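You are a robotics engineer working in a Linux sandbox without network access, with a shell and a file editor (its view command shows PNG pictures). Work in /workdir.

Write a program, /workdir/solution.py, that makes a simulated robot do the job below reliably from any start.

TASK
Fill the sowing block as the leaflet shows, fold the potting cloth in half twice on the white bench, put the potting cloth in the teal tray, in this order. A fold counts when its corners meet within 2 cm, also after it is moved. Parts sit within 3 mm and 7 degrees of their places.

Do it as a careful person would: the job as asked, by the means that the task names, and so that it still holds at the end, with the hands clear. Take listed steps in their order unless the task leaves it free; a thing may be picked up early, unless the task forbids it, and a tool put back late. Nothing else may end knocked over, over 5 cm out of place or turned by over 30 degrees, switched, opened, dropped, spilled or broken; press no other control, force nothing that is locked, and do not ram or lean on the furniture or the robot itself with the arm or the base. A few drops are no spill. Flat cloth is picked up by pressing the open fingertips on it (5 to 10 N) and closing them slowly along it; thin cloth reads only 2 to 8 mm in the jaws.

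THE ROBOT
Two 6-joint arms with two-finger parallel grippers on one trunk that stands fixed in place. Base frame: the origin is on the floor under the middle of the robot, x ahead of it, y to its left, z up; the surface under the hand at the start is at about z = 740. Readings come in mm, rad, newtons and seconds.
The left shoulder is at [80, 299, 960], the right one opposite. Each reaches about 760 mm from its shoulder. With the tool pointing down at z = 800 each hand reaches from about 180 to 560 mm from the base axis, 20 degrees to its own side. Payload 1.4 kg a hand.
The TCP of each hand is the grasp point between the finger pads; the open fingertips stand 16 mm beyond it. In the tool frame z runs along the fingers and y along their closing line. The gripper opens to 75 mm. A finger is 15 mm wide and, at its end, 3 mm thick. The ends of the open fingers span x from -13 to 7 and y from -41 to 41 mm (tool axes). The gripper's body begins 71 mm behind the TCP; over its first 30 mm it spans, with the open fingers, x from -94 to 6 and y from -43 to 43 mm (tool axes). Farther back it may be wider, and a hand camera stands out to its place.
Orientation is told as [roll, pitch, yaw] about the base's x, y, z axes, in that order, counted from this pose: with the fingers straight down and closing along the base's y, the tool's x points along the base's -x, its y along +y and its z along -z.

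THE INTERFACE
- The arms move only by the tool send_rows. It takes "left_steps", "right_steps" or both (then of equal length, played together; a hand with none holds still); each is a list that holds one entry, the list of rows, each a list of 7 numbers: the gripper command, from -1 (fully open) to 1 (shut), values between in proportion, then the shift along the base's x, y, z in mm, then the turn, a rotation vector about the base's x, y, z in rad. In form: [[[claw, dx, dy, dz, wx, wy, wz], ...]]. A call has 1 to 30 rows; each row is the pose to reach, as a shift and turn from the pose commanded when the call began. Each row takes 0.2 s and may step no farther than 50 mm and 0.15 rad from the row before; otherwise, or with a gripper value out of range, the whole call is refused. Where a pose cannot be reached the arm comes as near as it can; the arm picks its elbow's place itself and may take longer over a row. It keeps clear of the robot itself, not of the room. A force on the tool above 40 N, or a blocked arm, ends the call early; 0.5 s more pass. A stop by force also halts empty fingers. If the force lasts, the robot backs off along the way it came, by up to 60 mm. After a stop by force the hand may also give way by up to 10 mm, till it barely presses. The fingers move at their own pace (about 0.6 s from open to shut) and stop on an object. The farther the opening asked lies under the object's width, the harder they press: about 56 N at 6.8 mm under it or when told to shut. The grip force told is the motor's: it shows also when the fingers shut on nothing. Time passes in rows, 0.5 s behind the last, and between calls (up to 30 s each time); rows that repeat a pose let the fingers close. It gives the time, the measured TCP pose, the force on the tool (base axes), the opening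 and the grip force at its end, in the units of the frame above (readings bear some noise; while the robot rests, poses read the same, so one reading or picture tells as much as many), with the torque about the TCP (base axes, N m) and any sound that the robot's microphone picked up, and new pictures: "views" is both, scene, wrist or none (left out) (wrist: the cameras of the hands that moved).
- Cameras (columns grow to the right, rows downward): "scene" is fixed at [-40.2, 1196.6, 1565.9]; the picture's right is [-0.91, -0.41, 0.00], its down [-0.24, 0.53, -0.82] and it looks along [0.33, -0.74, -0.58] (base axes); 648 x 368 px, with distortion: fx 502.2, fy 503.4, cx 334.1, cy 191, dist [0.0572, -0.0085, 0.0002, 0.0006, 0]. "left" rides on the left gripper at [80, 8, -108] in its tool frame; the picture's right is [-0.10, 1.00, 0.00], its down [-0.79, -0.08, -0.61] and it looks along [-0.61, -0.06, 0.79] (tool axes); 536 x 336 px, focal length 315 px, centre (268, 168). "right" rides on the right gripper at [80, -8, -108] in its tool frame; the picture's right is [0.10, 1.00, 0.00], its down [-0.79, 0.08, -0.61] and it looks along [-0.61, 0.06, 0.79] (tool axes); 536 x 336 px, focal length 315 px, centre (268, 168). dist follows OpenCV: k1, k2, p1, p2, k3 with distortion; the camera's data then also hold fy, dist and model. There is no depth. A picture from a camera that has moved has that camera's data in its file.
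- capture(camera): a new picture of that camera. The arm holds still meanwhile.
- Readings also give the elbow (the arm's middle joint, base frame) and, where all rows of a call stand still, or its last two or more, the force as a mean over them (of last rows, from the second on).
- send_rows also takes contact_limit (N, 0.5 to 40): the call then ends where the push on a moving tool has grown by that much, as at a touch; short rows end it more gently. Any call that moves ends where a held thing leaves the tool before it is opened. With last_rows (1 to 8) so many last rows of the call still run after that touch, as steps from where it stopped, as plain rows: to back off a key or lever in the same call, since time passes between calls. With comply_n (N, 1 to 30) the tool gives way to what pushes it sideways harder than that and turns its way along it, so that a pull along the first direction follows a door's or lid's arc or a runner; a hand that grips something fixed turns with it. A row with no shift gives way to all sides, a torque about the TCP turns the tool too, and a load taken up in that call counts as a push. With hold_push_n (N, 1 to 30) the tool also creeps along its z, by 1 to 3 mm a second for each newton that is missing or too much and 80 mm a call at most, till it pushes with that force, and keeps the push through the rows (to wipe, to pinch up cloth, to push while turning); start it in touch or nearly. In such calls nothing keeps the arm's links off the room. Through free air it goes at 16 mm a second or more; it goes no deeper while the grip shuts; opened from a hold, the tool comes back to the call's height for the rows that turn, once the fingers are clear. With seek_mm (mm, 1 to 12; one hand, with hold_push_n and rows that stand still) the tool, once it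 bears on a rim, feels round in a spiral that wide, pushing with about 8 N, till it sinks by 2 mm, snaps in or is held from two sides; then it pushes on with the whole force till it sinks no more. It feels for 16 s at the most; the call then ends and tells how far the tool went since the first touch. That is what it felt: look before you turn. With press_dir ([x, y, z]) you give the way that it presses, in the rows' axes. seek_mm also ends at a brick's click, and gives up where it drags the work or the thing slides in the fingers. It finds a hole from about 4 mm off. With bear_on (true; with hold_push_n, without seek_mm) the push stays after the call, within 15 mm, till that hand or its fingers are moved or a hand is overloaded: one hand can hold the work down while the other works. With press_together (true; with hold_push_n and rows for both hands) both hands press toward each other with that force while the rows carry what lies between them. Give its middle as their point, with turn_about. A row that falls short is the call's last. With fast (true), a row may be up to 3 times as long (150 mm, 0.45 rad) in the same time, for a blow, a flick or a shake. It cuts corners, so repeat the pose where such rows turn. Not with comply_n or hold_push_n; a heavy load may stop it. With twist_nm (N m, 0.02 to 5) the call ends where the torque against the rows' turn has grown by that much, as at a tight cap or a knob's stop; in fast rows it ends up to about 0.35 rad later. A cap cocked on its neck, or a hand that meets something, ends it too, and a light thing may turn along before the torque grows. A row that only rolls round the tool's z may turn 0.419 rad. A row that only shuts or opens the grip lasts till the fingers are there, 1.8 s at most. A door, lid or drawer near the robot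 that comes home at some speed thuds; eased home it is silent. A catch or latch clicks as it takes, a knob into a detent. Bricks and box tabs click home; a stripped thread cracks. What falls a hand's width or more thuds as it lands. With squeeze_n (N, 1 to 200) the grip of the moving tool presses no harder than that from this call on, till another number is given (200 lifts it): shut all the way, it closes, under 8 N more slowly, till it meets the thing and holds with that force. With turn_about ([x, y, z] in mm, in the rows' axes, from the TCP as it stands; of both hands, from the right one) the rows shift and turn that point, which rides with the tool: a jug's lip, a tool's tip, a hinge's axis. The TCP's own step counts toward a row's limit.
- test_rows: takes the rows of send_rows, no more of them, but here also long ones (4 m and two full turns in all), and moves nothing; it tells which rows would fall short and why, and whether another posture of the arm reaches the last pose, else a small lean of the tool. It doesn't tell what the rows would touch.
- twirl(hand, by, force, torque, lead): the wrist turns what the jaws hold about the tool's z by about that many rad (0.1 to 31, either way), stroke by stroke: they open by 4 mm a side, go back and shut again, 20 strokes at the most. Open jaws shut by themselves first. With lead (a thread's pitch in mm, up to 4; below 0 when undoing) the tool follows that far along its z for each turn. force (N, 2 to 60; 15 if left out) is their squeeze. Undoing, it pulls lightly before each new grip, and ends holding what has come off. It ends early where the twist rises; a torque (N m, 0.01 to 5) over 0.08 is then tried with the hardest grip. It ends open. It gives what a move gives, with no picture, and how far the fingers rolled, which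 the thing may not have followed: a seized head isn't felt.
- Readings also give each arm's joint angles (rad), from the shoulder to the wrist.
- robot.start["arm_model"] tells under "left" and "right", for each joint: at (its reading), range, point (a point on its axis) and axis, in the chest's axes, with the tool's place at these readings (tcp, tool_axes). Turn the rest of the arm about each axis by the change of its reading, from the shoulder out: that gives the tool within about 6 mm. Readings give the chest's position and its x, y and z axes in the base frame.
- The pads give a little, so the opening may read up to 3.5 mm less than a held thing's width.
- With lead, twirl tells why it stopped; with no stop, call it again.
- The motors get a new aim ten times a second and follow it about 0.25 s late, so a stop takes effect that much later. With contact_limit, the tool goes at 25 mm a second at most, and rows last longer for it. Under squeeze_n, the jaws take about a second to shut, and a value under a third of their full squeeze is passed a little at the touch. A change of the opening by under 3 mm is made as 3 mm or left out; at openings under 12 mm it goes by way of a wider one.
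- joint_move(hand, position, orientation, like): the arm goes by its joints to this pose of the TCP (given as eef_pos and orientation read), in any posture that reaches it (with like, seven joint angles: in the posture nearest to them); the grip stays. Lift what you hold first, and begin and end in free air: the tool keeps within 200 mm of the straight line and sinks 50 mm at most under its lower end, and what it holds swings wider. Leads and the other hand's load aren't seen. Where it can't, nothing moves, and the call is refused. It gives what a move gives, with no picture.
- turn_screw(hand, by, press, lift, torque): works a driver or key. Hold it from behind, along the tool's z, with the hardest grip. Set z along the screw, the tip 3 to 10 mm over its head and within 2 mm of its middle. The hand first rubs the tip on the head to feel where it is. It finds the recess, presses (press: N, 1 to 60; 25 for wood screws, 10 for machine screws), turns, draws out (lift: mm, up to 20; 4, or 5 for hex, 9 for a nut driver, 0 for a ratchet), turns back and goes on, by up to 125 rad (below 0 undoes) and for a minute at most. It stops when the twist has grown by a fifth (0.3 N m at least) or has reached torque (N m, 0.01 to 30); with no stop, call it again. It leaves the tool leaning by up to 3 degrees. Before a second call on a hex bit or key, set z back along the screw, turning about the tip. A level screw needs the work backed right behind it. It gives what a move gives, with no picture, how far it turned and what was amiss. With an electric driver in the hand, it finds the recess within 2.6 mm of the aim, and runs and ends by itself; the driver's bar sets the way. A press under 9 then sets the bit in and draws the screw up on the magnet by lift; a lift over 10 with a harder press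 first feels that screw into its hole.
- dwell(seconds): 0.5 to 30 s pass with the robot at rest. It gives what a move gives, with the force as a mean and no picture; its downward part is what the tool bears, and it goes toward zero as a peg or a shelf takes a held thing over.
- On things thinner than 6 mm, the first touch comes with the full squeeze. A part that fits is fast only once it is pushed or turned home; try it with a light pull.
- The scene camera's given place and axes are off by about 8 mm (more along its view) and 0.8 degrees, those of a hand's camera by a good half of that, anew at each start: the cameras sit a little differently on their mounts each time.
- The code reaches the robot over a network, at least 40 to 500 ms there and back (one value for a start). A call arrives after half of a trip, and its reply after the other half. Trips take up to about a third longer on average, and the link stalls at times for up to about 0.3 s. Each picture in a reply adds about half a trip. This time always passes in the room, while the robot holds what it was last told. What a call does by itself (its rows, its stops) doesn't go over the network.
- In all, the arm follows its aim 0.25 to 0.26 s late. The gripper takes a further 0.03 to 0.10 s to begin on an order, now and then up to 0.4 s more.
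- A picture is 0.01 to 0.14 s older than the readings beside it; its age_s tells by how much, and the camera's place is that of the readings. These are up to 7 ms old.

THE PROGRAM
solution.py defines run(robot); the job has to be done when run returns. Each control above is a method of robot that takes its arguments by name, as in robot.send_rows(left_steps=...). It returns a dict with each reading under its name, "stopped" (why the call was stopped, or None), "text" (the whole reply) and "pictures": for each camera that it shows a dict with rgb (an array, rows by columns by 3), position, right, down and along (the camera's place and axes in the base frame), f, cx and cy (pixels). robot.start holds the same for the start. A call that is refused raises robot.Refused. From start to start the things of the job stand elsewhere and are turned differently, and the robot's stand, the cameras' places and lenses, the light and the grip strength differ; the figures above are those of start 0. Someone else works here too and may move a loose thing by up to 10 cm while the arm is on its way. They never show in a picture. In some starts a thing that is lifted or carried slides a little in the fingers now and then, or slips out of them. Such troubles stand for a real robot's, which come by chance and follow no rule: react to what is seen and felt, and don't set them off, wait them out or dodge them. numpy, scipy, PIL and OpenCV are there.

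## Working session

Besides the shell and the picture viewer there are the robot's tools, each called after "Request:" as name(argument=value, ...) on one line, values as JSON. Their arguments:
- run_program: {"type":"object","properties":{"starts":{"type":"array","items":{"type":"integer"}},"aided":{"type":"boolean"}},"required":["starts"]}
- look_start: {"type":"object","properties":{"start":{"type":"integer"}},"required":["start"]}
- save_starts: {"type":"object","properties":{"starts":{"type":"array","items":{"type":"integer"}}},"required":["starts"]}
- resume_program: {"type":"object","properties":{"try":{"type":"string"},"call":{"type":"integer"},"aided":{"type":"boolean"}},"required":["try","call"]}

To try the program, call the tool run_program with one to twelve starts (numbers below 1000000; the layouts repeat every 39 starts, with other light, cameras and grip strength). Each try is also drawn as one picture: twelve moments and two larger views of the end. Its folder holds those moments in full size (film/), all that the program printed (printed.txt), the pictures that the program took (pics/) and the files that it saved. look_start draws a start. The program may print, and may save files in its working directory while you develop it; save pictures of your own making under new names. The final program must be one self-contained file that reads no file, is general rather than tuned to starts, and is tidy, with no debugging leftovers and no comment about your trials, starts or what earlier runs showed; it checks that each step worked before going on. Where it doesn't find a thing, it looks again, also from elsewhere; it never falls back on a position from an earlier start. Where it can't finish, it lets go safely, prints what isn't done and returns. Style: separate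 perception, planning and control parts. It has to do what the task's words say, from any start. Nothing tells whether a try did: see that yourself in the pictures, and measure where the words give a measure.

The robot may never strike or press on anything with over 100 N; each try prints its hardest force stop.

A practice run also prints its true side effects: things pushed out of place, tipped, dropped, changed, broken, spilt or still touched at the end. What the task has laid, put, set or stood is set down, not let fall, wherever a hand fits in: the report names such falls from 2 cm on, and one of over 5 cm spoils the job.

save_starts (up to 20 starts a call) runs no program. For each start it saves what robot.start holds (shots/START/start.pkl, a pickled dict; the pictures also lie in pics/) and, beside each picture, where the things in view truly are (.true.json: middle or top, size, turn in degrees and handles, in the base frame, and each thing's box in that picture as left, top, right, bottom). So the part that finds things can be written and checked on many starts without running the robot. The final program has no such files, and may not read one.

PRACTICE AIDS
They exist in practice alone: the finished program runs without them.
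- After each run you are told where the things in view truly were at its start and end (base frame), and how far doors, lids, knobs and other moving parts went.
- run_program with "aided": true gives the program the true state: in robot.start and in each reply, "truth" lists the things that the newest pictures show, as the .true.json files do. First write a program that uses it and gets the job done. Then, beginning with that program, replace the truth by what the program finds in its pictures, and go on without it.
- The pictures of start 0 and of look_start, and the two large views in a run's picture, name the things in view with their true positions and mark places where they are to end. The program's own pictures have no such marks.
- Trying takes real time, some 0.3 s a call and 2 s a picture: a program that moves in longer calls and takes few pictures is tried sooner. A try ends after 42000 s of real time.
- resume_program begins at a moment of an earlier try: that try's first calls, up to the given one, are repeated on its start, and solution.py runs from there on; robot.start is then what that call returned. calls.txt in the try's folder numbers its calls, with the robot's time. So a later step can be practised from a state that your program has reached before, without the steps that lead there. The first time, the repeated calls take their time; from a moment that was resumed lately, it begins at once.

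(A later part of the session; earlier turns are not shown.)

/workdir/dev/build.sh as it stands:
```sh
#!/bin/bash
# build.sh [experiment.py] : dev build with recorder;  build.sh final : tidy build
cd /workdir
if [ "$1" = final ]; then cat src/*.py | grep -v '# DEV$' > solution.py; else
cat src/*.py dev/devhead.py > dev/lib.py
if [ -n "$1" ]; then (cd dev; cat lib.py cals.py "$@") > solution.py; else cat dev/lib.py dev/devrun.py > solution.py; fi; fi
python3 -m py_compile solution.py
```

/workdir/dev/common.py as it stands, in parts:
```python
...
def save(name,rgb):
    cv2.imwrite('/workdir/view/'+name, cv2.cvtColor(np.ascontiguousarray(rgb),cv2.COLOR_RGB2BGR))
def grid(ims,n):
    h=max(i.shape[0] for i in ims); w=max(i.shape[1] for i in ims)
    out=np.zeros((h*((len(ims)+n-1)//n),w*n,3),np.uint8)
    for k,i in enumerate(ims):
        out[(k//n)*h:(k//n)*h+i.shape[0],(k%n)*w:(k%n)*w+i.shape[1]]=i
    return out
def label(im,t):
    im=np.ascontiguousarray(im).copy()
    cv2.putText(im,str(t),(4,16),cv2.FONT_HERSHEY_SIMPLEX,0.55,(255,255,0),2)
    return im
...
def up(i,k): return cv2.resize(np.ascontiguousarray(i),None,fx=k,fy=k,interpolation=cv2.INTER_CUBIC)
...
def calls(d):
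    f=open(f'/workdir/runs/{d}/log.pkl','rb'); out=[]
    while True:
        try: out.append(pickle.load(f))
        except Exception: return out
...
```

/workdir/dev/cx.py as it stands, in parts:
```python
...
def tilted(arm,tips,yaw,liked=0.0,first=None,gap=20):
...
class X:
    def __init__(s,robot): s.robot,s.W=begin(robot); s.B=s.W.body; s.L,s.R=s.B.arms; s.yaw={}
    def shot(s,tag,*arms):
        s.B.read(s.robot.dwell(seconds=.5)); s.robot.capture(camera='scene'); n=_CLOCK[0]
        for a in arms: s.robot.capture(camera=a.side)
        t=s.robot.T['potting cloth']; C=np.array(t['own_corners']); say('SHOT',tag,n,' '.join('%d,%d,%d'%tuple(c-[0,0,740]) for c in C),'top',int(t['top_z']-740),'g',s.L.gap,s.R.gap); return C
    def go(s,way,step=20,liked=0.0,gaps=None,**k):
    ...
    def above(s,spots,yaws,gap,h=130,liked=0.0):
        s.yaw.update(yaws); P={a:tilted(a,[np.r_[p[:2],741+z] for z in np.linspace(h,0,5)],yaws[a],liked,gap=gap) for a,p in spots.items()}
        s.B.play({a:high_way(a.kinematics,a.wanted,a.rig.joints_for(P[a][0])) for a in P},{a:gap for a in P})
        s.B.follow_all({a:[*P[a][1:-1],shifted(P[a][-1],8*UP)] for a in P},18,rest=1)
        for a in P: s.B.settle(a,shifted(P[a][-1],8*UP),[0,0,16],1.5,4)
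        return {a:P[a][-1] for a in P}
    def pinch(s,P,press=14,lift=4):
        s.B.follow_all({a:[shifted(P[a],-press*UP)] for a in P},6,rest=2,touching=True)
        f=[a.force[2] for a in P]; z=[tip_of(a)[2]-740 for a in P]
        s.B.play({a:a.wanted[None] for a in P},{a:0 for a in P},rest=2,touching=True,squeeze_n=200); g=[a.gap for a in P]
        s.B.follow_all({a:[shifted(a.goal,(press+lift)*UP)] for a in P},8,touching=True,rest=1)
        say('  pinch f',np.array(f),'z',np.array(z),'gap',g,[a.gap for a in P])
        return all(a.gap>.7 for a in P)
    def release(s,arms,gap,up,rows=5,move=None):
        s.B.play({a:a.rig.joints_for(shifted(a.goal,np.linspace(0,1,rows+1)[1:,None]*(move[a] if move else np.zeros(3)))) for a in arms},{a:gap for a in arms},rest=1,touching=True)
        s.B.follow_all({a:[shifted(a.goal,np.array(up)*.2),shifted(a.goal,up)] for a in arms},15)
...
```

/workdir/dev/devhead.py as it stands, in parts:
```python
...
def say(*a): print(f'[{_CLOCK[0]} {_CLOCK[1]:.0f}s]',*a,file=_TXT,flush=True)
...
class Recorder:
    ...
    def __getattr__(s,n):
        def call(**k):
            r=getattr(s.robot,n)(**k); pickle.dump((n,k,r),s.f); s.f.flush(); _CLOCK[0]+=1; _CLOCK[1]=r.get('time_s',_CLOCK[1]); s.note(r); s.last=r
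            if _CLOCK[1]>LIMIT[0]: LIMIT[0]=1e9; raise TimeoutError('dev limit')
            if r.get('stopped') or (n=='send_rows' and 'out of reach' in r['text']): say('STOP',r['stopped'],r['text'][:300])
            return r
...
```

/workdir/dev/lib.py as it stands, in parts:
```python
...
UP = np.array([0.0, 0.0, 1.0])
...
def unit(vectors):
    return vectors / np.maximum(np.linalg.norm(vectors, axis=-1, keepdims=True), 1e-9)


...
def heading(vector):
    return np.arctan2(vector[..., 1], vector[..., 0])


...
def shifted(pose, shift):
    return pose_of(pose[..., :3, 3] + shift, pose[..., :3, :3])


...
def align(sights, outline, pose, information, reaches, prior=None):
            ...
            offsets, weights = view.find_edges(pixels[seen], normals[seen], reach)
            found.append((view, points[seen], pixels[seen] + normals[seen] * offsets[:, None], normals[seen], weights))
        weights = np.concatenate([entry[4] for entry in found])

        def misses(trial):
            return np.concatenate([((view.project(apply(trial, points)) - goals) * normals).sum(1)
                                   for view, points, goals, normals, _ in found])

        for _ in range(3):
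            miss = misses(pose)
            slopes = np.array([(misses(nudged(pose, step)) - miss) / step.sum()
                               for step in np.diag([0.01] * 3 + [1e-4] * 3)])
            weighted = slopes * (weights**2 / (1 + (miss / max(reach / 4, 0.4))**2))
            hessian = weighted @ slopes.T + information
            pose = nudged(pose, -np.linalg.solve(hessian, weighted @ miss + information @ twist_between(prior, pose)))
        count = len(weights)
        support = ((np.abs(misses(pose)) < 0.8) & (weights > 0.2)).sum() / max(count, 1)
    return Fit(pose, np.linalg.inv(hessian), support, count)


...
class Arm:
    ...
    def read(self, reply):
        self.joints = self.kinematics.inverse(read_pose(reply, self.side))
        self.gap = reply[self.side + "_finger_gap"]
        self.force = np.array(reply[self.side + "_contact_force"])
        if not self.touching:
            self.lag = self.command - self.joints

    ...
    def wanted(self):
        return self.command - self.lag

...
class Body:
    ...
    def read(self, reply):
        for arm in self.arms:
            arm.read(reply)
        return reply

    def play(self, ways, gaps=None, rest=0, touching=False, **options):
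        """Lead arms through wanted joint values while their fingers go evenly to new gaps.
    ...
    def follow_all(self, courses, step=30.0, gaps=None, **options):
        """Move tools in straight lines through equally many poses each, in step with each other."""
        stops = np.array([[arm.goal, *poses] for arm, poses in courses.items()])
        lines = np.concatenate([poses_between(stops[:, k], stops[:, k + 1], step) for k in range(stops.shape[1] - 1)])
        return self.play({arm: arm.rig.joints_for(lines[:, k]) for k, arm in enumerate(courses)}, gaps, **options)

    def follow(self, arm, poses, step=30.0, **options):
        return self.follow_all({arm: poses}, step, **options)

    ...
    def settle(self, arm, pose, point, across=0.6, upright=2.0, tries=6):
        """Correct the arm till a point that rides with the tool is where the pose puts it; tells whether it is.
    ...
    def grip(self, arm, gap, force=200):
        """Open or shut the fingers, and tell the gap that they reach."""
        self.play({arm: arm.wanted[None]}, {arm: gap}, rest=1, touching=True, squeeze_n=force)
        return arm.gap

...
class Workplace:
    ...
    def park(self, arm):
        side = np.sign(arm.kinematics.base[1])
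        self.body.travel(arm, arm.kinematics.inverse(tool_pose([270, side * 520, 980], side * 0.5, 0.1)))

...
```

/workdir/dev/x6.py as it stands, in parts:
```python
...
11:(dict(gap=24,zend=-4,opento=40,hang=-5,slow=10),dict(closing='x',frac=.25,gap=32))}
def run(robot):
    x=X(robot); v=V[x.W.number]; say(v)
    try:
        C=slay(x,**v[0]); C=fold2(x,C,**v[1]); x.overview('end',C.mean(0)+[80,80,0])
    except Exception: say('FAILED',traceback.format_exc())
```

Request:
run_program(starts=[6,10,16,30,11], aided=true)

```text
start 6: the program ran to its end; ended at 155 s after 109 calls; force stops 0; side effects: none; picture: runs/024_start6/film.png
truly, at the start (base frame, mm): sowing block middle [507.0, 291.0, 754.0], turned 82.0 degrees; red seed tube middle [374.0, 280.0, 769.0], turned -150.0 degrees; yellow seed tube middle [202.0, 419.0, 769.0], turned -90.0 degrees; blue seed tube middle [238.0, 252.0, 769.0], turned 122.0 degrees; green seed tube middle [447.0, 540.0, 769.0], turned 35.0 degrees; purple seed tube middle [292.0, 488.0, 769.0], turned -60.0 degrees; soil tamper middle [458.0, 467.0, 775.0], turned 24.0 degrees; dust blower middle [205.0, 484.0, 782.0], turned 3.0 degrees; leaf brush middle [390.0, 346.0, 781.0], turned -120.0 degrees; dropper bottle middle [319.0, 289.0, 780.0], turned 119.0 degrees; seedling dibber middle [331.0, 183.0, 784.0], turned -120.0 degrees; potting cloth middle [368.0, -44.0, 741.0], its own corners [[191.0, 123.0, 742.0], [193.0, -200.0, 741.0], [536.0, -204.0, 741.0], [534.0, 119.0, 741.0]], 100% lying open; white bench top [498.0, 0.0, 740.0], turned -90.0 degrees; teal tray top [467.0, -382.0, 744.0], turned -116.0 degrees
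truly, at the end (base frame, mm): sowing block middle [507.0, 291.0, 754.0], turned 82.0 degrees; red seed tube middle [374.0, 280.0, 769.0], turned -150.0 degrees; yellow seed tube middle [202.0, 419.0, 769.0], turned -90.0 degrees; blue seed tube middle [238.0, 252.0, 769.0], turned 122.0 degrees; green seed tube middle [447.0, 540.0, 769.0], turned 35.0 degrees; purple seed tube middle [292.0, 488.0, 769.0], turned -60.0 degrees; soil tamper middle [458.0, 467.0, 775.0], turned 24.0 degrees; dust blower middle [205.0, 484.0, 782.0], turned 3.0 degrees; leaf brush middle [390.0, 346.0, 781.0], turned -120.0 degrees; dropper bottle middle [319.0, 289.0, 780.0], turned 119.0 degrees; seedling dibber middle [331.0, 183.0, 784.0], turned -120.0 degrees; potting cloth middle [386.0, -108.0, 746.0], its own corners [[341.0, 8.0, 742.0], [213.0, -167.0, 741.0], [552.0, -160.0, 741.0], [469.0, -107.0, 747.0]], 45% lying open; white bench top [498.0, 0.0, 740.0], turned -90.0 degrees; teal tray top [467.0, -382.0, 744.0], turned -116.0 degrees; teal tray middle [467.0, -382.0, 752.0], turned -116.0 degrees; potted blunt-leaved haworthia middle [778.0, -340.0, 778.0], turned -95.0 degrees

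start 10: the program ran to its end; ended at 147 s after 110 calls; force stops 0; side effects: none; picture: runs/024_start10/film.png
truly, at the start (base frame, mm): sowing block middle [654.0, 307.0, 754.0], turned -89.0 degrees; red seed tube middle [458.0, 360.0, 769.0], turned -51.0 degrees; yellow seed tube middle [438.0, 460.0, 769.0], turned 93.0 degrees; blue seed tube middle [549.0, 376.0, 769.0], turned 30.0 degrees; green seed tube middle [401.0, 335.0, 769.0], turned 91.0 degrees; purple seed tube middle [388.0, 422.0, 769.0], turned -106.0 degrees; soil tamper middle [553.0, 217.0, 775.0], turned -178.0 degrees; dust blower middle [352.0, 210.0, 782.0], turned 31.0 degrees; leaf brush middle [555.0, 131.0, 781.0], turned 130.0 degrees; dropper bottle middle [345.0, 124.0, 780.0], turned -105.0 degrees; seedling dibber middle [463.0, 202.0, 784.0], turned -110.0 degrees; potting cloth middle [584.0, -90.0, 741.0], its own corners [[400.0, 69.0, 742.0], [417.0, -254.0, 741.0], [760.0, -241.0, 741.0], [740.0, 78.0, 752.0]], 100% lying open; white bench top [648.0, -50.0, 740.0], turned -90.0 degrees; teal tray top [594.0, -419.0, 744.0], turned -84.0 degrees; black point tile middle [351.0, 856.0, 766.0], turned -90.0 degrees
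truly, at the end (base frame, mm): sowing block middle [654.0, 307.0, 754.0], turned -89.0 degrees; red seed tube middle [458.0, 360.0, 769.0], turned -51.0 degrees; yellow seed tube middle [438.0, 460.0, 769.0], turned 93.0 degrees; blue seed tube middle [549.0, 376.0, 769.0], turned 30.0 degrees; green seed tube middle [401.0, 335.0, 769.0], turned 91.0 degrees; purple seed tube middle [388.0, 422.0, 769.0], turned -106.0 degrees; soil tamper middle [553.0, 217.0, 775.0], turned -178.0 degrees; dust blower middle [352.0, 210.0, 782.0], turned 31.0 degrees; leaf brush middle [555.0, 131.0, 781.0], turned 130.0 degrees; dropper bottle middle [345.0, 124.0, 780.0], turned -105.0 degrees; seedling dibber middle [463.0, 202.0, 784.0], turned -110.0 degrees; potting cloth middle [435.0, -125.0, 742.0], its own corners [[329.0, 14.0, 750.0], [396.0, -275.0, 743.0], [378.0, -294.0, 741.0], [336.0, 25.0, 742.0]], 52% lying open; white bench top [648.0, -50.0, 740.0], turned -90.0 degrees; teal tray top [594.0, -419.0, 744.0], turned -84.0 degrees; teal tray middle [594.0, -419.0, 752.0], turned -84.0 degrees

start 16: the program ran to its end; ended at 153 s after 111 calls; force stops 0; side effects: none; picture: runs/024_start16/film.png
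truly, at the start (base frame, mm): sowing block middle [499.0, 247.0, 754.0], turned -96.0 degrees; red seed tube middle [197.0, 170.0, 769.0], turned -68.0 degrees; yellow seed tube middle [308.0, 392.0, 769.0], turned 50.0 degrees; blue seed tube middle [356.0, 390.0, 769.0], turned -172.0 degrees; green seed tube middle [210.0, 452.0, 769.0], turned -107.0 degrees; purple seed tube middle [184.0, 294.0, 769.0], turned -54.0 degrees; soil tamper middle [307.0, 143.0, 775.0], turned 129.0 degrees; dust blower middle [359.0, 301.0, 782.0], turned -43.0 degrees; leaf brush middle [221.0, 356.0, 781.0], turned 102.0 degrees; dropper bottle middle [277.0, 293.0, 780.0], turned -9.0 degrees; seedling dibber middle [312.0, 219.0, 784.0], turned -116.0 degrees; potting cloth middle [379.0, -95.0, 741.0], its own corners [[187.0, 54.0, 742.0], [221.0, -268.0, 741.0], [562.0, -238.0, 741.0], [528.0, 84.0, 741.0]], 100% lying open; white bench top [498.0, -50.0, 740.0], turned -90.0 degrees; teal tray top [497.0, -458.0, 744.0], turned -101.0 degrees
truly, at the end (base frame, mm): sowing block middle [499.0, 247.0, 754.0], turned -96.0 degrees; red seed tube middle [197.0, 170.0, 769.0], turned -68.0 degrees; yellow seed tube middle [308.0, 392.0, 769.0], turned 50.0 degrees; blue seed tube middle [356.0, 390.0, 769.0], turned -172.0 degrees; green seed tube middle [210.0, 452.0, 769.0], turned -107.0 degrees; purple seed tube middle [184.0, 294.0, 769.0], turned -54.0 degrees; soil tamper middle [307.0, 143.0, 775.0], turned 129.0 degrees; dust blower middle [359.0, 301.0, 782.0], turned -43.0 degrees; leaf brush middle [221.0, 356.0, 781.0], turned 102.0 degrees; dropper bottle middle [277.0, 293.0, 780.0], turned -9.0 degrees; seedling dibber middle [312.0, 219.0, 784.0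], turned -116.0 degrees; potting cloth middle [371.0, -196.0, 746.0], its own corners [[333.0, -52.0, 741.0], [191.0, -247.0, 741.0], [531.0, -250.0, 741.0], [464.0, -217.0, 753.0]], 45% lying open; white bench top [498.0, -50.0, 740.0], turned -90.0 degrees; teal tray top [497.0, -458.0, 744.0], turned -101.0 degrees; teal tray middle [497.0, -458.0, 752.0], turned -101.0 degrees

start 30: the program ran to its end; ended at 159 s after 109 calls; force stops 0; side effects: none; picture: runs/024_start30/film.png
truly, at the start (base frame, mm): sowing block middle [552.0, 238.0, 754.0], turned -86.0 degrees; red seed tube middle [283.0, 139.0, 769.0], turned -175.0 degrees; yellow seed tube middle [307.0, 356.0, 769.0], turned -33.0 degrees; blue seed tube middle [349.0, 302.0, 769.0], turned -23.0 degrees; green seed tube middle [221.0, 277.0, 769.0], turned -140.0 degrees; purple seed tube middle [436.0, 447.0, 769.0], turned 103.0 degrees; soil tamper middle [375.0, 125.0, 775.0], turned -121.0 degrees; dust blower middle [440.0, 375.0, 782.0], turned -112.0 degrees; leaf brush middle [372.0, 508.0, 781.0], turned -68.0 degrees; dropper bottle middle [287.0, 218.0, 780.0], turned -93.0 degrees; seedling dibber middle [404.0, 199.0, 784.0], turned 92.0 degrees; potting cloth middle [474.0, -86.0, 741.0], its own corners [[271.0, 48.0, 742.0], [330.0, -271.0, 741.0], [667.0, -215.0, 741.0], [609.0, 104.0, 741.0]], 100% lying open; white bench top [548.0, -50.0, 740.0], turned -90.0 degrees; teal tray top [526.0, -365.0, 744.0], turned -91.0 degrees
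truly, at the end (base frame, mm): sowing block middle [552.0, 238.0, 754.0], turned -86.0 degrees; yellow seed tube middle [307.0, 356.0, 769.0], turned -33.0 degrees; blue seed tube middle [349.0, 302.0, 769.0], turned -23.0 degrees; green seed tube middle [221.0, 277.0, 769.0], turned -140.0 degrees; purple seed tube middle [436.0, 447.0, 769.0], turned 103.0 degrees; soil tamper middle [375.0, 125.0, 775.0], turned -121.0 degrees; dust blower middle [440.0, 375.0, 782.0], turned -112.0 degrees; leaf brush middle [372.0, 508.0, 781.0], turned -68.0 degrees; seedling dibber middle [404.0, 199.0, 784.0], turned 92.0 degrees; potting cloth middle [487.0, -153.0, 748.0], its own corners [[468.0, -83.0, 743.0], [336.0, -261.0, 741.0], [662.0, -188.0, 741.0], [483.0, -102.0, 772.0]], 45% lying open; teal tray top [527.0, -361.0, 744.0], turned -92.0 degrees; teal tray middle [527.0, -361.0, 752.0], turned -92.0 degrees; folded yellow t-shirt middle [508.0, 927.0, 771.0], turned -89.0 degrees; folded yellow t-shirt middle [500.0, 930.0, 750.0], turned -91.0 degrees

start 11: the program ran to its end; ended at 156 s after 97 calls; force stops 0; side effects: none; picture: runs/024_start11/film.png
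truly, at the start (base frame, mm): sowing block middle [598.0, 337.0, 754.0], turned -72.0 degrees; red seed tube middle [437.0, 446.0, 769.0], turned 99.0 degrees; yellow seed tube middle [401.0, 359.0, 769.0], turned -3.0 degrees; blue seed tube middle [552.0, 142.0, 769.0], turned 13.0 degrees; green seed tube middle [464.0, 218.0, 769.0], turned -7.0 degrees; purple seed tube middle [344.0, 147.0, 769.0], turned 26.0 degrees; soil tamper middle [332.0, 318.0, 775.0], turned -93.0 degrees; dust blower middle [287.0, 375.0, 782.0], turned 103.0 degrees; leaf brush middle [390.0, 304.0, 781.0], turned -36.0 degrees; dropper bottle middle [473.0, 120.0, 780.0], turned 164.0 degrees; seedling dibber middle [300.0, 211.0, 784.0], turned 17.0 degrees; potting cloth middle [457.0, -96.0, 741.0], its own corners [[272.0, 62.0, 742.0], [291.0, -261.0, 741.0], [634.0, -247.0, 741.0], [614.0, 76.0, 741.0]], 100% lying open; white bench top [598.0, -50.0, 740.0], turned -90.0 degrees; teal tray top [582.0, -432.0, 744.0], turned -78.0 degrees
truly, at the end (base frame, mm): sowing block middle [598.0, 337.0, 754.0], turned -72.0 degrees; red seed tube middle [437.0, 446.0, 769.0], turned 99.0 degrees; yellow seed tube middle [401.0, 359.0, 769.0], turned -3.0 degrees; blue seed tube middle [552.0, 142.0, 769.0], turned 13.0 degrees; green seed tube middle [464.0, 218.0, 769.0], turned -7.0 degrees; purple seed tube middle [344.0, 147.0, 769.0], turned 26.0 degrees; soil tamper middle [332.0, 318.0, 775.0], turned -93.0 degrees; dust blower middle [287.0, 375.0, 782.0], turned 103.0 degrees; leaf brush middle [390.0, 304.0, 781.0], turned -36.0 degrees; dropper bottle middle [473.0, 120.0, 780.0], turned 164.0 degrees; seedling dibber middle [300.0, 211.0, 784.0], turned 17.0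 degrees; potting cloth middle [379.0, -137.0, 743.0], its own corners [[268.0, -2.0, 741.0], [339.0, -290.0, 747.0], [320.0, -305.0, 741.0], [279.0, 15.0, 742.0]], 52% lying open; white bench top [598.0, -50.0, 740.0], turned -90.0 degrees; teal tray top [582.0, -432.0, 744.0], turned -78.0 degrees; teal tray middle [582.0, -432.0, 752.0], turned -78.0 degrees
```

```bash
cd /workdir; for s in 6 10 16 30 11; do echo == $s; grep -v settle runs/024_start$s/log.txt | cut -c1-170 | sed 's/^\[[0-9]* [0-9]*s\] //; s/SHOT //'; done
```

```text
== 6
({'gap': 20, 'out': 10}, {'closing': 'y', 'frac': 0.5})
start 2 191,123,2 193,-200,1 536,-204,1 534,119,1 top 3 g 75.0 75.0
STOP stopped in row 4 (right hand): the held thing left the tool; the commanded pose is now the measured one time_s: 17.5
left_eef_pos: [207.8, 99.1, 761.5]
left_orientation: [-0.03, 0.257, -0.049]
left_contact_force: [1.0, -0.5, -0.6]
left_moment: [0.02, 0.05, 0.02]
left_finger_gap: 0.6
left_gripper_force: 0.0
left_joint angles: [0.71, 0.576, 0.0, 2.135, 0.618, 1.391, 0.648]
left_elbow: [184.1, 192.9, 118
  pinch f [12.4 18.5] z [5.28 2.69] gap [0.8, 1.8] [0.6, 1.0]
missed 13 191,120,5 192,-198,1 535,-204,1 532,120,1 top 5 g 20.2 19.6
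STOP stopped in row 4 (left hand): the held thing left the tool; the commanded pose is now the measured one time_s: 37.8
left_eef_pos: [204.9, 94.7, 759.5]
left_orientation: [-0.025, 0.253, -0.051]
left_contact_force: [0.1, 0.5, -0.3]
left_moment: [-0.03, 0.02, 0.0]
left_finger_gap: 0.0
left_gripper_force: 44.2
left_joint angles: [0.731, 0.583, 0.0, 2.131, 0.609, 1.393, 0.667]
left_elbow: [182.8, 189.9, 1
  pinch f [11.7 18.4] z [5.41 3.01] gap [2.0, 7.8] [0.0, 2.5]
missed 24 182,113,2 190,-198,1 522,-212,1 525,112,1 top 12 g 20.0 20.3
STOP stopped in row 4 (right hand): the held thing left the tool; the commanded pose is now the measured one time_s: 55.8
left_eef_pos: [198.7, 87.3, 759.8]
left_orientation: [-0.015, 0.267, -0.024]
left_contact_force: [0.9, -0.7, -1.1]
left_moment: [0.02, 0.06, -0.01]
left_finger_gap: 0.0
left_gripper_force: 43.6
left_joint angles: [0.756, 0.59, 0.0, 2.122, 0.618, 1.382, 0.716]
left_elbow: [180.9, 185.0, 
  pinch f [12.2 19.8] z [5.54 2.55] gap [0.0, 1.3] [0.0, 0.3]
missed 33 179,110,2 182,-199,1 520,-213,1 519,111,1 top 7 g 20.0 20.4
pinched 35 179,110,2 182,-199,1 520,-213,1 519,111,1 top 7 g 20.0 20.4
   tilts left [12, 20, 28, 36, 32] cost 104.6
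STOP None time_s: 68.2
left_eef_pos: [214.9, 82.8, 1108.0]
left_orientation: [0.009, -0.613, -0.042]
left_contact_force: [-1.0, 1.3, -0.7]
left_moment: [0.01, -0.03, 0.0]
left_finger_gap: 20.0
left_gripper_force: 0.1
left_joint angles: [1.155, -0.108, 0.0, 1.433, 1.524, 2.117, 1.031]
left_elbow: [57.1, 307.9,
hang 39 179,110,2 182,-199,1 520,-213,1 519,111,1 top 7 g 20.0 20.4
touch 42 179,110,2 182,-199,1 520,-213,1 519,111,1 top 7 g 20.0 20.4
half 45 179,110,2 182,-199,1 520,-213,1 519,111,1 top 7 g 20.0 20.4
before 50 179,110,2 182,-199,1 520,-213,1 519,111,1 top 7 g 20.0 20.4
landed 55 179,110,2 182,-199,1 520,-213,1 519,111,1 top 7 g 20.0 20.4
fold1 59 179,110,2 182,-199,1 520,-213,1 519,111,1 top 7 g 20.0 20.4
RESULT1 [-340.   -1.    1.] [-338.   14.    0.]
above2 67 179,110,2 182,-199,1 520,-213,1 519,111,1 top 7 g 20.0 23.4
  pinch f [5.1] z [4.98] gap [0.0] [0.0]
above2 77 183,120,2 189,-191,1 525,-201,1 523,123,1 top 6 g 20.0 24.2
  pinch f [5.] z [4.43] gap [8.4] [8.3]
pinched2 83 216,151,2 213,-168,1 553,-156,1 492,153,1 top 22 g 20.0 8.3
lift2 87 231,151,2 213,-168,1 552,-157,1 458,125,1 top 47 g 20.0 8.3
apex2 91 334,86,2 213,-167,1 553,-157,1 453,5,57 top 122 g 20.0 8.3
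before2 95 341,20,3 213,-167,1 553,-157,1 467,-93,4 top 56 g 20.0 8.3
landed2 99 341,7,2 213,-167,1 552,-160,1 469,-106,9 top 30 g 20.0 8.3
fold2 104 341,8,2 213,-167,1 552,-160,1 469,-107,7 top 29 g 20.0 34.3
RESULT2 [128. 175.   1.] [-83.  53.   6.] max 339.0
end 108 341,8,2 213,-167,1 552,-160,1 469,-107,7 top 29 g 20.0 0.0
== 10
({'gap': 36, 'zend': -6, 'out': 6, 'swing': 4}, {'closing': 'y', 'frac': 0.25})
start 2 400,69,2 417,-254,1 760,-241,1 740,78,12 top 18 g 75.0 75.0
  pinch f [6.3 7.5] z [2.28 0.5 ] gap [6.0, 7.5] [2.1, 2.4]
pinched 11 405,37,23 430,-233,3 753,-242,1 733,79,2 top 26 g 2.1 2.4
hang 15 262,41,352 283,-230,344 329,-299,97 296,14,40 top 377 g 2.1 2.4
swing 18 262,41,352 282,-230,344 329,-299,97 294,15,40 top 377 g 2.1 2.4
swing 21 262,41,353 282,-230,344 329,-299,97 294,15,40 top 377 g 2.1 2.4
swing 24 262,41,353 282,-230,344 329,-299,97 294,15,40 top 377 g 2.1 2.4
swing 27 262,41,353 282,-230,344 329,-299,97 294,15,41 top 377 g 2.1 2.4
touch 30 355,41,270 374,-232,254 392,-293,1 327,21,2 top 280 g 2.1 2.4
half 33 449,42,175 467,-231,159 391,-293,1 328,22,2 top 181 g 2.1 2.4
before 38 365,0,59 418,-267,38 383,-296,1 337,22,2 top 60 g 2.1 2.4
landed 44 341,-7,17 392,-275,2 380,-296,1 337,21,2 top 22 g 2.1 2.4
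fold1 48 327,8,6 397,-276,3 379,-296,1 334,24,2 top 20 g 35.7 35.7
RESULT1 [ -7. -16.   4.] [18. 20.  2.]
above2 55 327,8,6 397,-276,3 379,-296,1 334,24,2 top 20 g 35.7 23.7
  pinch f [6.6] z [2.17] gap [0.0] [0.0]
above2 66 326,16,5 396,-275,3 378,-294,1 334,26,2 top 20 g 35.7 24.0
  pinch f [7.5] z [2.18] gap [0.0] [0.0]
above2 76 327,16,6 396,-275,3 378,-294,1 335,26,2 top 20 g 35.7 24.0
  pinch f [7.2] z [2.01] gap [0.0] [0.0]
pinched2 84 329,14,10 396,-275,3 378,-294,1 336,25,2 top 20 g 35.7 24.0
lift2 88 329,14,10 396,-275,3 378,-294,1 336,25,2 top 20 g 35.7 24.0
apex2 92 329,14,10 396,-275,3 378,-294,1 336,25,2 top 20 g 35.7 24.0
before2 96 329,14,10 396,-275,3 378,-294,1 336,25,2 top 20 g 35.7 24.0
landed2 100 329,14,10 396,-275,3 378,-294,1 336,25,2 top 20 g 35.7 24.0
fold2 105 329,14,10 396,-275,3 378,-294,1 336,25,2 top 20 g 35.7 33.9
RESULT2 [-67. 289.   7.] [-42. 319.   1.] max 322.0
end 109 329,14,10 396,-275,3 378,-294,1 336,25,2 top 20 g 35.7 0.0
== 16
({'gap': 24, 'zend': -4, 'out': 12}, {'closing': 'x', 'frac': 0.5})
start 2 187,54,2 221,-268,1 562,-238,1 528,84,1 top 3 g 75.1 75.1
STOP stopped in row 4 (right hand): the held thing left the tool; the commanded pose is now the measured one time_s: 17.4
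left_eef_pos: [204.3, 37.2, 764.5]
left_orientation: [-0.005, 0.187, 0.154]
left_contact_force: [1.3, 0.1, -1.0]
left_moment: [-0.03, 0.06, 0.03]
left_finger_gap: 0.0
left_gripper_force: 39.1
left_joint angles: [0.855, 0.595, 0.0, 2.042, 0.6, 1.41, 1.002]
left_elbow: [169.9, 172.9, 1179
  pinch f [13.  12.3] z [4.88 3.76] gap [0.0, 1.1] [0.0, 0.3]
missed 13 185,49,2 212,-264,1 552,-247,1 525,76,1 top 5 g 24.0 24.0
STOP stopped in row 4 (left hand): the held thing left the tool; the commanded pose is now the measured one time_s: 36.7
left_eef_pos: [201.9, 30.1, 765.2]
left_orientation: [-0.004, 0.174, 0.133]
left_contact_force: [0.4, 0.2, -0.3]
left_moment: [-0.01, 0.04, 0.01]
left_finger_gap: 0.5
left_gripper_force: 0.1
left_joint angles: [0.883, 0.6, 0.0, 2.021, 0.611, 1.421, 1.009]
left_elbow: [167.0, 169.0, 1178
  pinch f [12.3 14.4] z [5.08 3.67] gap [1.4, 0.0] [0.5, 0.0]
missed 23 183,44,1 197,-263,1 537,-260,1 520,63,1 top 6 g 24.3 24.0
  pinch f [12.9 11.4] z [5.11 5.1 ] gap [0.0, 0.0] [0.0, 0.0]
missed 33 177,39,1 182,-260,1 520,-267,1 514,57,1 top 7 g 24.3 23.5
pinched 35 177,39,1 182,-260,1 520,-267,1 514,57,1 top 7 g 24.3 23.5
   tilts left [20, 28, 36, 44, 36] cost 105.1
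STOP None time_s: 67.8
left_eef_pos: [217.5, 26.2, 1099.4]
left_orientation: [-0.032, -0.646, 0.052]
left_contact_force: [-0.9, 3.0, -3.5]
left_moment: [-0.04, -0.1, 0.05]
left_finger_gap: 24.3
left_gripper_force: 0.0
left_joint angles: [1.243, 0.084, 0.0, 1.288, 1.534, 2.178, 1.211]
left_elbow: [73.1, 260.0,
hang 39 177,39,1 182,-260,1 520,-267,1 514,57,1 top 7 g 24.3 23.5
touch 42 177,39,1 182,-260,1 520,-267,1 514,57,1 top 7 g 24.3 23.5
half 45 177,39,1 182,-260,1 520,-267,1 514,57,1 top 7 g 24.3 23.5
before 50 177,39,1 182,-260,1 520,-267,1 514,57,1 top 7 g 24.3 23.5
landed 56 177,39,1 182,-260,1 520,-267,1 514,57,1 top 7 g 24.3 23.5
fold1 60 177,39,1 182,-260,1 520,-267,1 514,57,1 top 7 g 24.3 23.5
RESULT1 [-337.  -18.    0.] [-338.    7.    0.]
above2 67 177,39,1 182,-260,1 520,-267,1 514,57,1 top 7 g 24.3 23.5
  pinch f [5.9] z [2.78] gap [0.0] [0.0]
above2 78 181,49,1 182,-259,1 521,-266,1 515,57,1 top 4 g 24.3 23.5
  pinch f [7.] z [2.72] gap [1.9] [1.9]
pinched2 84 197,65,1 190,-248,1 528,-246,1 472,59,1 top 22 g 24.3 1.9
lift2 88 206,68,1 190,-248,1 529,-247,1 455,41,18 top 54 g 24.3 1.9
apex2 92 327,15,1 189,-246,1 530,-249,1 450,-102,60 top 134 g 24.3 1.9
before2 96 345,-35,1 190,-246,1 530,-249,1 461,-210,4 top 66 g 24.3 1.9
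landed2 100 333,-52,1 191,-247,1 531,-250,1 463,-215,12 top 34 g 24.3 1.9
fold2 105 333,-52,1 191,-247,1 531,-250,1 464,-217,13 top 37 g 24.3 34.3
RESULT2 [142. 195.   0.] [-67.  33.  12.] max 340.0
end 110 333,-52,1 191,-247,1 531,-250,1 464,-217,13 top 37 g 24.3 0.0
== 30
({'gap': 16, 'hang': -15, 'slow': 12}, {'closing': 'y', 'frac': 0})
start 2 271,48,2 330,-271,1 667,-215,1 609,104,1 top 8 g 75.1 75.1
STOP stopped in row 4 (right hand): the held thing left the tool; the commanded pose is now the measured one time_s: 15.7
left_eef_pos: [285.2, 25.9, 762.6]
left_orientation: [-0.045, -0.016, 0.192]
left_contact_force: [-0.2, -0.8, -0.2]
left_moment: [-0.03, 0.0, 0.0]
left_finger_gap: 0.0
left_gripper_force: 22.9
left_joint angles: [0.775, 0.644, 0.0, 1.895, 0.557, 1.559, 0.967]
left_elbow: [187.0, 175.0, 
  pinch f [ 9.2 11.8] z [2.65 1.64] gap [0.0, 1.1] [0.0, 0.2]
missed 11 272,47,2 332,-271,1 667,-215,1 608,103,1 top 8 g 15.7 16.4
STOP stopped in row 4 (left hand): the held thing left the tool; the commanded pose is now the measured one time_s: 33.6
left_eef_pos: [287.3, 21.3, 762.1]
left_orientation: [-0.044, -0.012, 0.193]
left_contact_force: [1.3, -1.2, -0.1]
left_moment: [0.02, 0.01, -0.04]
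left_finger_gap: 0.0
left_gripper_force: 43.7
left_joint angles: [0.778, 0.66, 0.0, 1.869, 0.571, 1.557, 0.972]
left_elbow: [189.0, 172.2, 
  pinch f [11.9 13.4] z [2.36 1.8 ] gap [0.0, 0.0] [0.0, 0.0]
missed 20 272,47,2 333,-271,1 667,-215,1 608,103,1 top 8 g 15.7 15.8
  pinch f [10.1 12.1] z [2.34 1.67] gap [0.0, 0.0] [0.0, 0.0]
missed 29 272,46,2 334,-270,1 667,-215,1 608,103,1 top 8 g 15.7 15.8
pinched 31 272,46,2 334,-270,1 667,-215,1 608,103,1 top 8 g 15.7 15.8
hang 35 272,46,2 334,-270,1 667,-215,1 608,103,1 top 8 g 15.7 15.8
touch 38 272,46,2 334,-270,1 667,-215,1 608,103,1 top 8 g 15.7 15.8
half 41 272,46,2 334,-270,1 667,-215,1 608,103,1 top 8 g 15.7 15.8
   tilts left [8, 12, 12, 16, 20, 20, 24, 24, 28, 28, 32, 36, 36, 40, 40, 44, 44, 48, 48, 48, 48, 40, 32, 24, 16, 16, 16, 16, 16, 24, 32, 40, 48, 48, 48, 48] cos
   tilts right [0, 0, 0, 0, 4, 8, 12, 16, 16, 20, 24, 24, 28, 32, 36, 36, 40, 44, 48, 48, 48, 40, 32, 24, 16, 12, 12, 12, 16, 24, 32, 40, 48, 48, 48, 48] cost 11
before 47 272,46,2 334,-270,1 667,-215,1 608,103,1 top 8 g 15.7 15.8
STOP stopped in row 9 (left hand): the arm was blocked; the commanded pose is now the measured one time_s: 84.7
left_eef_pos: [676.0, 89.9, 842.9]
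left_orientation: [-0.016, -0.808, 0.207]
left_contact_force: [-3.8, 2.2, 0.3]
left_moment: [0.0, 0.01, -0.01]
left_finger_gap: 15.7
left_gripper_force: 0.1
left_joint angles: [0.405, 1.517, 0.0, 0.007, 0.902, 1.984, 0.449]
left_elbow: [320.9, 187.9, 9
landed 52 272,46,2 334,-270,1 667,-215,1 608,103,1 top 8 g 15.7 15.8
fold1 56 272,46,2 334,-270,1 667,-215,1 608,103,1 top 8 g 15.7 15.8
RESULT1 [-336.  -57.    1.] [-333.  -55.    0.]
STOP stopped in row 19 (left hand): the arm was blocked; the commanded pose is now the measured one time_s: 97.0
left_eef_pos: [458.9, 636.5, 971.5]
left_orientation: [0.091, -0.389, 0.506]
left_contact_force: [0.5, -0.4, 0.7]
left_moment: [0.02, 0.01, -0.01]
left_finger_gap: 15.7
left_gripper_force: 0.1
left_joint angles: [-0.679, 1.169, 0.0, 0.023, 1.552, 1.595, -0.161]
left_elbow: [265.0, 465.1
above2 65 272,46,2 334,-270,1 667,-215,1 608,103,1 top 8 g 15.7 24.8
  pinch f [3.8] z [4.17] gap [0.0] [0.0]
above2 76 278,49,2 335,-266,1 660,-210,1 606,109,1 top 8 g 15.7 24.1
  pinch f [4.3] z [3.8] gap [7.7] [7.7]
pinched2 82 283,57,2 337,-261,1 657,-186,1 591,111,1 top 15 g 15.7 7.7
lift2 86 294,58,4 337,-261,1 659,-188,1 564,110,1 top 52 g 15.7 7.7
apex2 90 453,-23,1 336,-260,1 662,-187,1 470,-39,1 top 131 g 15.7 7.7
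before2 94 466,-67,1 336,-261,1 662,-188,1 475,-81,26 top 73 g 15.7 7.7
landed2 98 466,-79,1 336,-261,1 662,-188,1 482,-100,32 top 38 g 15.7 7.7
fold2 103 468,-83,3 336,-261,1 662,-188,1 483,-102,32 top 36 g 15.7 34.4
RESULT2 [132. 178.   2.] [-179.   86.   31.] max 334.0
STOP None time_s: 155.0
left_eef_pos: [459.0, 636.3, 971.7]
left_orientation: [0.09, -0.391, 0.504]
left_contact_force: [0.1, 0.2, -0.1]
left_moment: [-0.01, 0.02, -0.03]
left_finger_gap: 15.7
left_gripper_force: 0.1
left_joint angles: [-0.679, 1.169, 0.0, 0.023, 1.552, 1.595, -0.161]
left_elbow: [265.0, 465.
end 108 468,-83,3 336,-261,1 662,-188,1 483,-102,32 top 36 g 15.7 0.0
== 11
({'gap': 24, 'zend': -4, 'opento': 40, 'hang': -5, 'slow': 10}, {'closing': 'x', 'frac': 0.25, 'gap': 32})
start 2 272,62,2 291,-261,1 634,-247,1 614,76,1 top 3 g 74.9 74.9
  pinch f [11.2 12.7] z [ 3.09 -0.51] gap [0.0, 0.0] [0.0, 0.0]
missed 12 273,59,2 293,-263,1 634,-247,1 612,76,1 top 2 g 23.9 23.9
STOP stopped in row 4 (right hand): the held thing left the tool; the commanded pose is now the measured one time_s: 30.3
left_eef_pos: [287.6, 29.2, 758.8]
left_orientation: [-0.033, -0.026, 0.028]
left_contact_force: [1.0, -0.6, 0.4]
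left_moment: [0.0, 0.03, 0.0]
left_finger_gap: 0.0
left_gripper_force: 37.2
left_joint angles: [0.78, 0.668, 0.0, 1.868, 0.564, 1.567, 0.808]
left_elbow: [190.1, 170.8, 1166
  pinch f [10.6 12.8] z [ 3.2 -0.4] gap [0.0, 0.0] [0.0, 0.0]
missed 21 272,59,2 292,-262,1 634,-248,1 610,75,1 top 3 g 23.9 23.9
  pinch f [ 9.7 12.4] z [ 3.33 -0.12] gap [7.0, 7.3] [1.8, 2.3]
pinched 32 274,36,17 301,-247,3 628,-250,1 604,72,1 top 23 g 1.8 2.3
hang 36 210,33,320 241,-247,301 278,-310,59 251,8,11 top 338 g 1.8 2.3
touch 39 300,39,268 320,-244,245 345,-306,1 278,10,1 top 273 g 1.8 2.3
half 42 398,40,178 415,-244,157 344,-307,1 281,10,1 top 181 g 1.8 2.3
before 47 319,0,59 367,-282,38 334,-311,1 291,9,1 top 61 g 1.8 2.3
landed 53 292,-13,14 341,-294,2 323,-312,1 294,9,2 top 22 g 1.8 2.3
fold1 57 275,-1,1 339,-288,3 318,-304,1 285,17,2 top 21 g 40.3 40.0
RESULT1 [-10. -18.  -1.] [21. 16.  2.]
above2 65 275,-1,3 339,-288,3 318,-304,1 285,17,1 top 21 g 40.3 31.2
  pinch f [7.4] z [3.6] gap [1.6] [1.3]
pinched2 71 268,-3,1 339,-288,3 319,-304,1 278,15,2 top 21 g 40.3 1.3
lift2 75 268,-2,1 339,-288,3 319,-304,1 279,15,2 top 21 g 40.3 0.0
apex2 79 268,-2,1 339,-288,3 319,-304,1 279,15,2 top 21 g 40.3 0.0
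before2 83 268,-2,1 339,-288,3 319,-304,1 279,15,2 top 21 g 40.3 0.0
landed2 87 268,-2,1 339,-288,3 319,-304,1 279,15,2 top 21 g 40.3 0.0
fold2 92 268,-2,1 339,-290,7 320,-305,1 279,15,2 top 21 g 40.3 42.1
RESULT2 [-71. 288.  -6.] [-41. 320.   1.] max 323.0
end 96 268,-2,1 339,-290,7 320,-305,1 279,15,2 top 21 g 40.3 0.0
```

```bash
cd /workdir/dev; cat > t31.py <<'E'
from common import *
L=calls('024_start10'); M=calls('023_start10')
def sc(L,n): return label(up(L[n][2]['pictures']['scene']['rgb'][40:260,300:560],2),n)
def wr(L,n): 
    c,p=list(L[n][2]['pictures'].items())[0]; return label(p['rgb'][::-1,::-1],f'{n}{c}')
save('a.png',grid([sc(L,15),sc(L,30),sc(L,33),wr(M,21),wr(M,22),wr(M,15),wr(M,16),wr(M,29),wr(M,30)],3))
E
python3 t31.py
```

```text
(no output)
```

View /workdir/view/a.png

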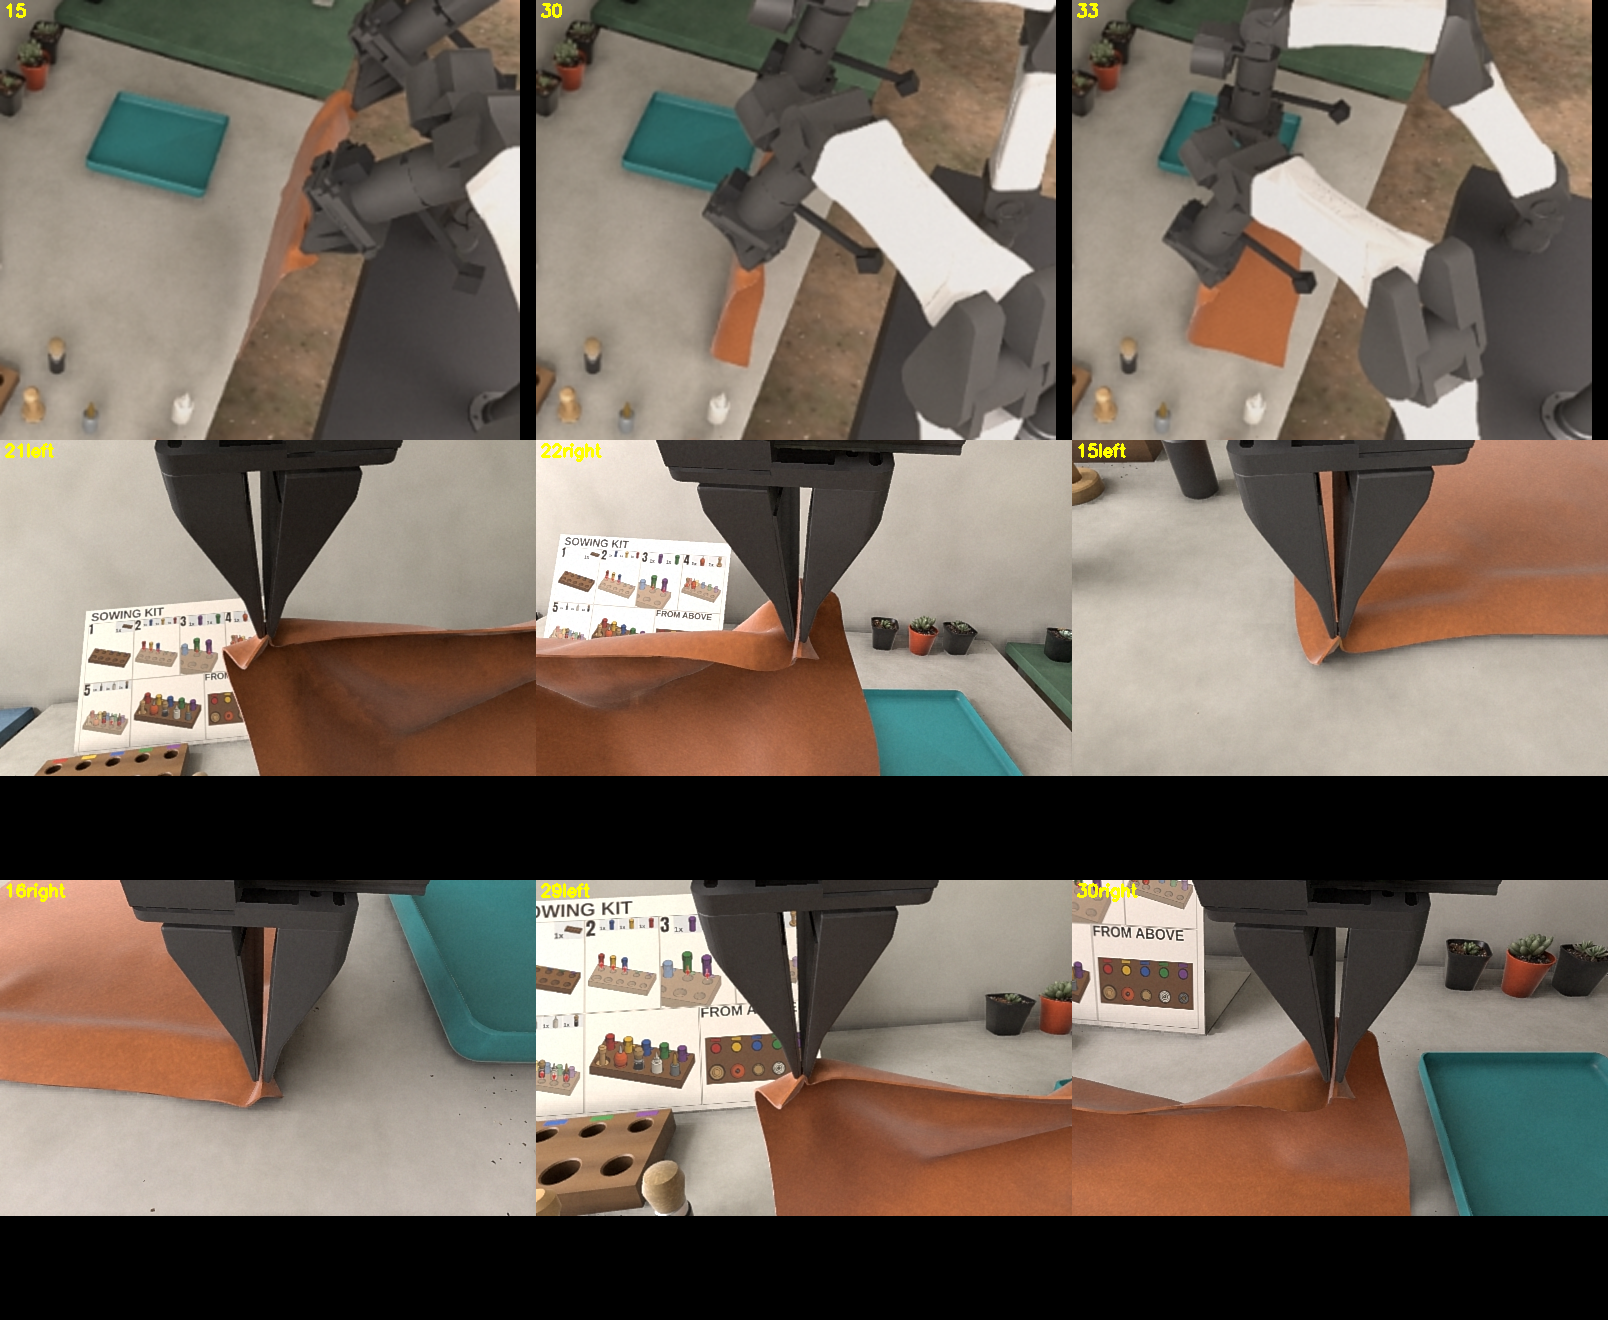

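```bash
cd /workdir; python3 - <<'E'
s=open('dev/cx.py').read()
s=s.replace("def pinch(s,P,press=14,lift=4):","def pinch(s,P,press=14,lift=4,rows=8):")
s=s.replace("s.B.play({a:a.wanted[None] for a in P},{a:0 for a in P},rest=2,touching=True,squeeze_n=200); g=[a.gap for a in P]",
"""for _ in range(3):
            if s.B.play({a:np.tile(a.wanted,(rows,1)) for a in P},{a:0 for a in P},rest=3,touching=True,squeeze_n=200): break
            s.B.follow_all({a:[shifted(P[a],-press*UP)] for a in P},6,touching=True)
        g=[a.gap for a in P]""")
s=s.replace("say('  pinch f',np.array(f),'z',np.array(z),'gap',g,[a.gap for a in P])","say('  pinch f',np.round(f),'z',np.round(z),'gap',g,[a.gap for a in P])")
s=s.replace("def shot(s,tag,*arms):","def shot(s,tag,*arms,quiet=False):").replace("; say('SHOT'","; s.top=t['top_z']-740; quiet or say('SHOT'")
open('dev/cx.py','w').write(s)
s=open('dev/devhead.py').read()
s=s.replace("say('STOP',r['stopped'],r['text'][:300])","say('STOP',r['stopped'],'' if r['stopped'] else r['text'][-200:].replace(chr(10),' '))")
open('dev/devhead.py','w').write(s)
open('dev/x7.py','w').write('''
def run(robot):
    x=X(robot); R=x.R; x.W.park(x.L); closing='y' if x.W.number==12 else 'x'; gap=22
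    try:
        for k,u in enumerate(range(18,110,5)):
            C=x.shot('',quiet=True); C[:,2]=741; ey=unit(C[0]-C[1]); ex=np.cross(ey,UP)
            spot=C[1]+(ey*u+ex*20 if closing=='y' else ex*u+ey*100); yaw=heading(ex if closing=='y' else ey)
            P={R:tilted(R,[spot],yaw)[0]}
            if k==0: x.above({R:spot},{R:yaw},gap)
            x.B.follow(R,[shifted(P[R],8*UP)],12,rest=1); x.B.settle(R,shifted(P[R],8*UP),[0,0,16],1.5,4)
            say('u',u); x.pinch(P,lift=12); x.shot('',R,quiet=True); say('   top',x.top)
            x.B.follow(R,[shifted(P[R],-5*UP)],10,touching=True); x.release([R],gap+8,[0,0,30]); x.B.grip(R,gap)
    except Exception: say('FAILED',traceback.format_exc())
''')
E
dev/build.sh cx.py x7.py
```

```text
(no output)
```

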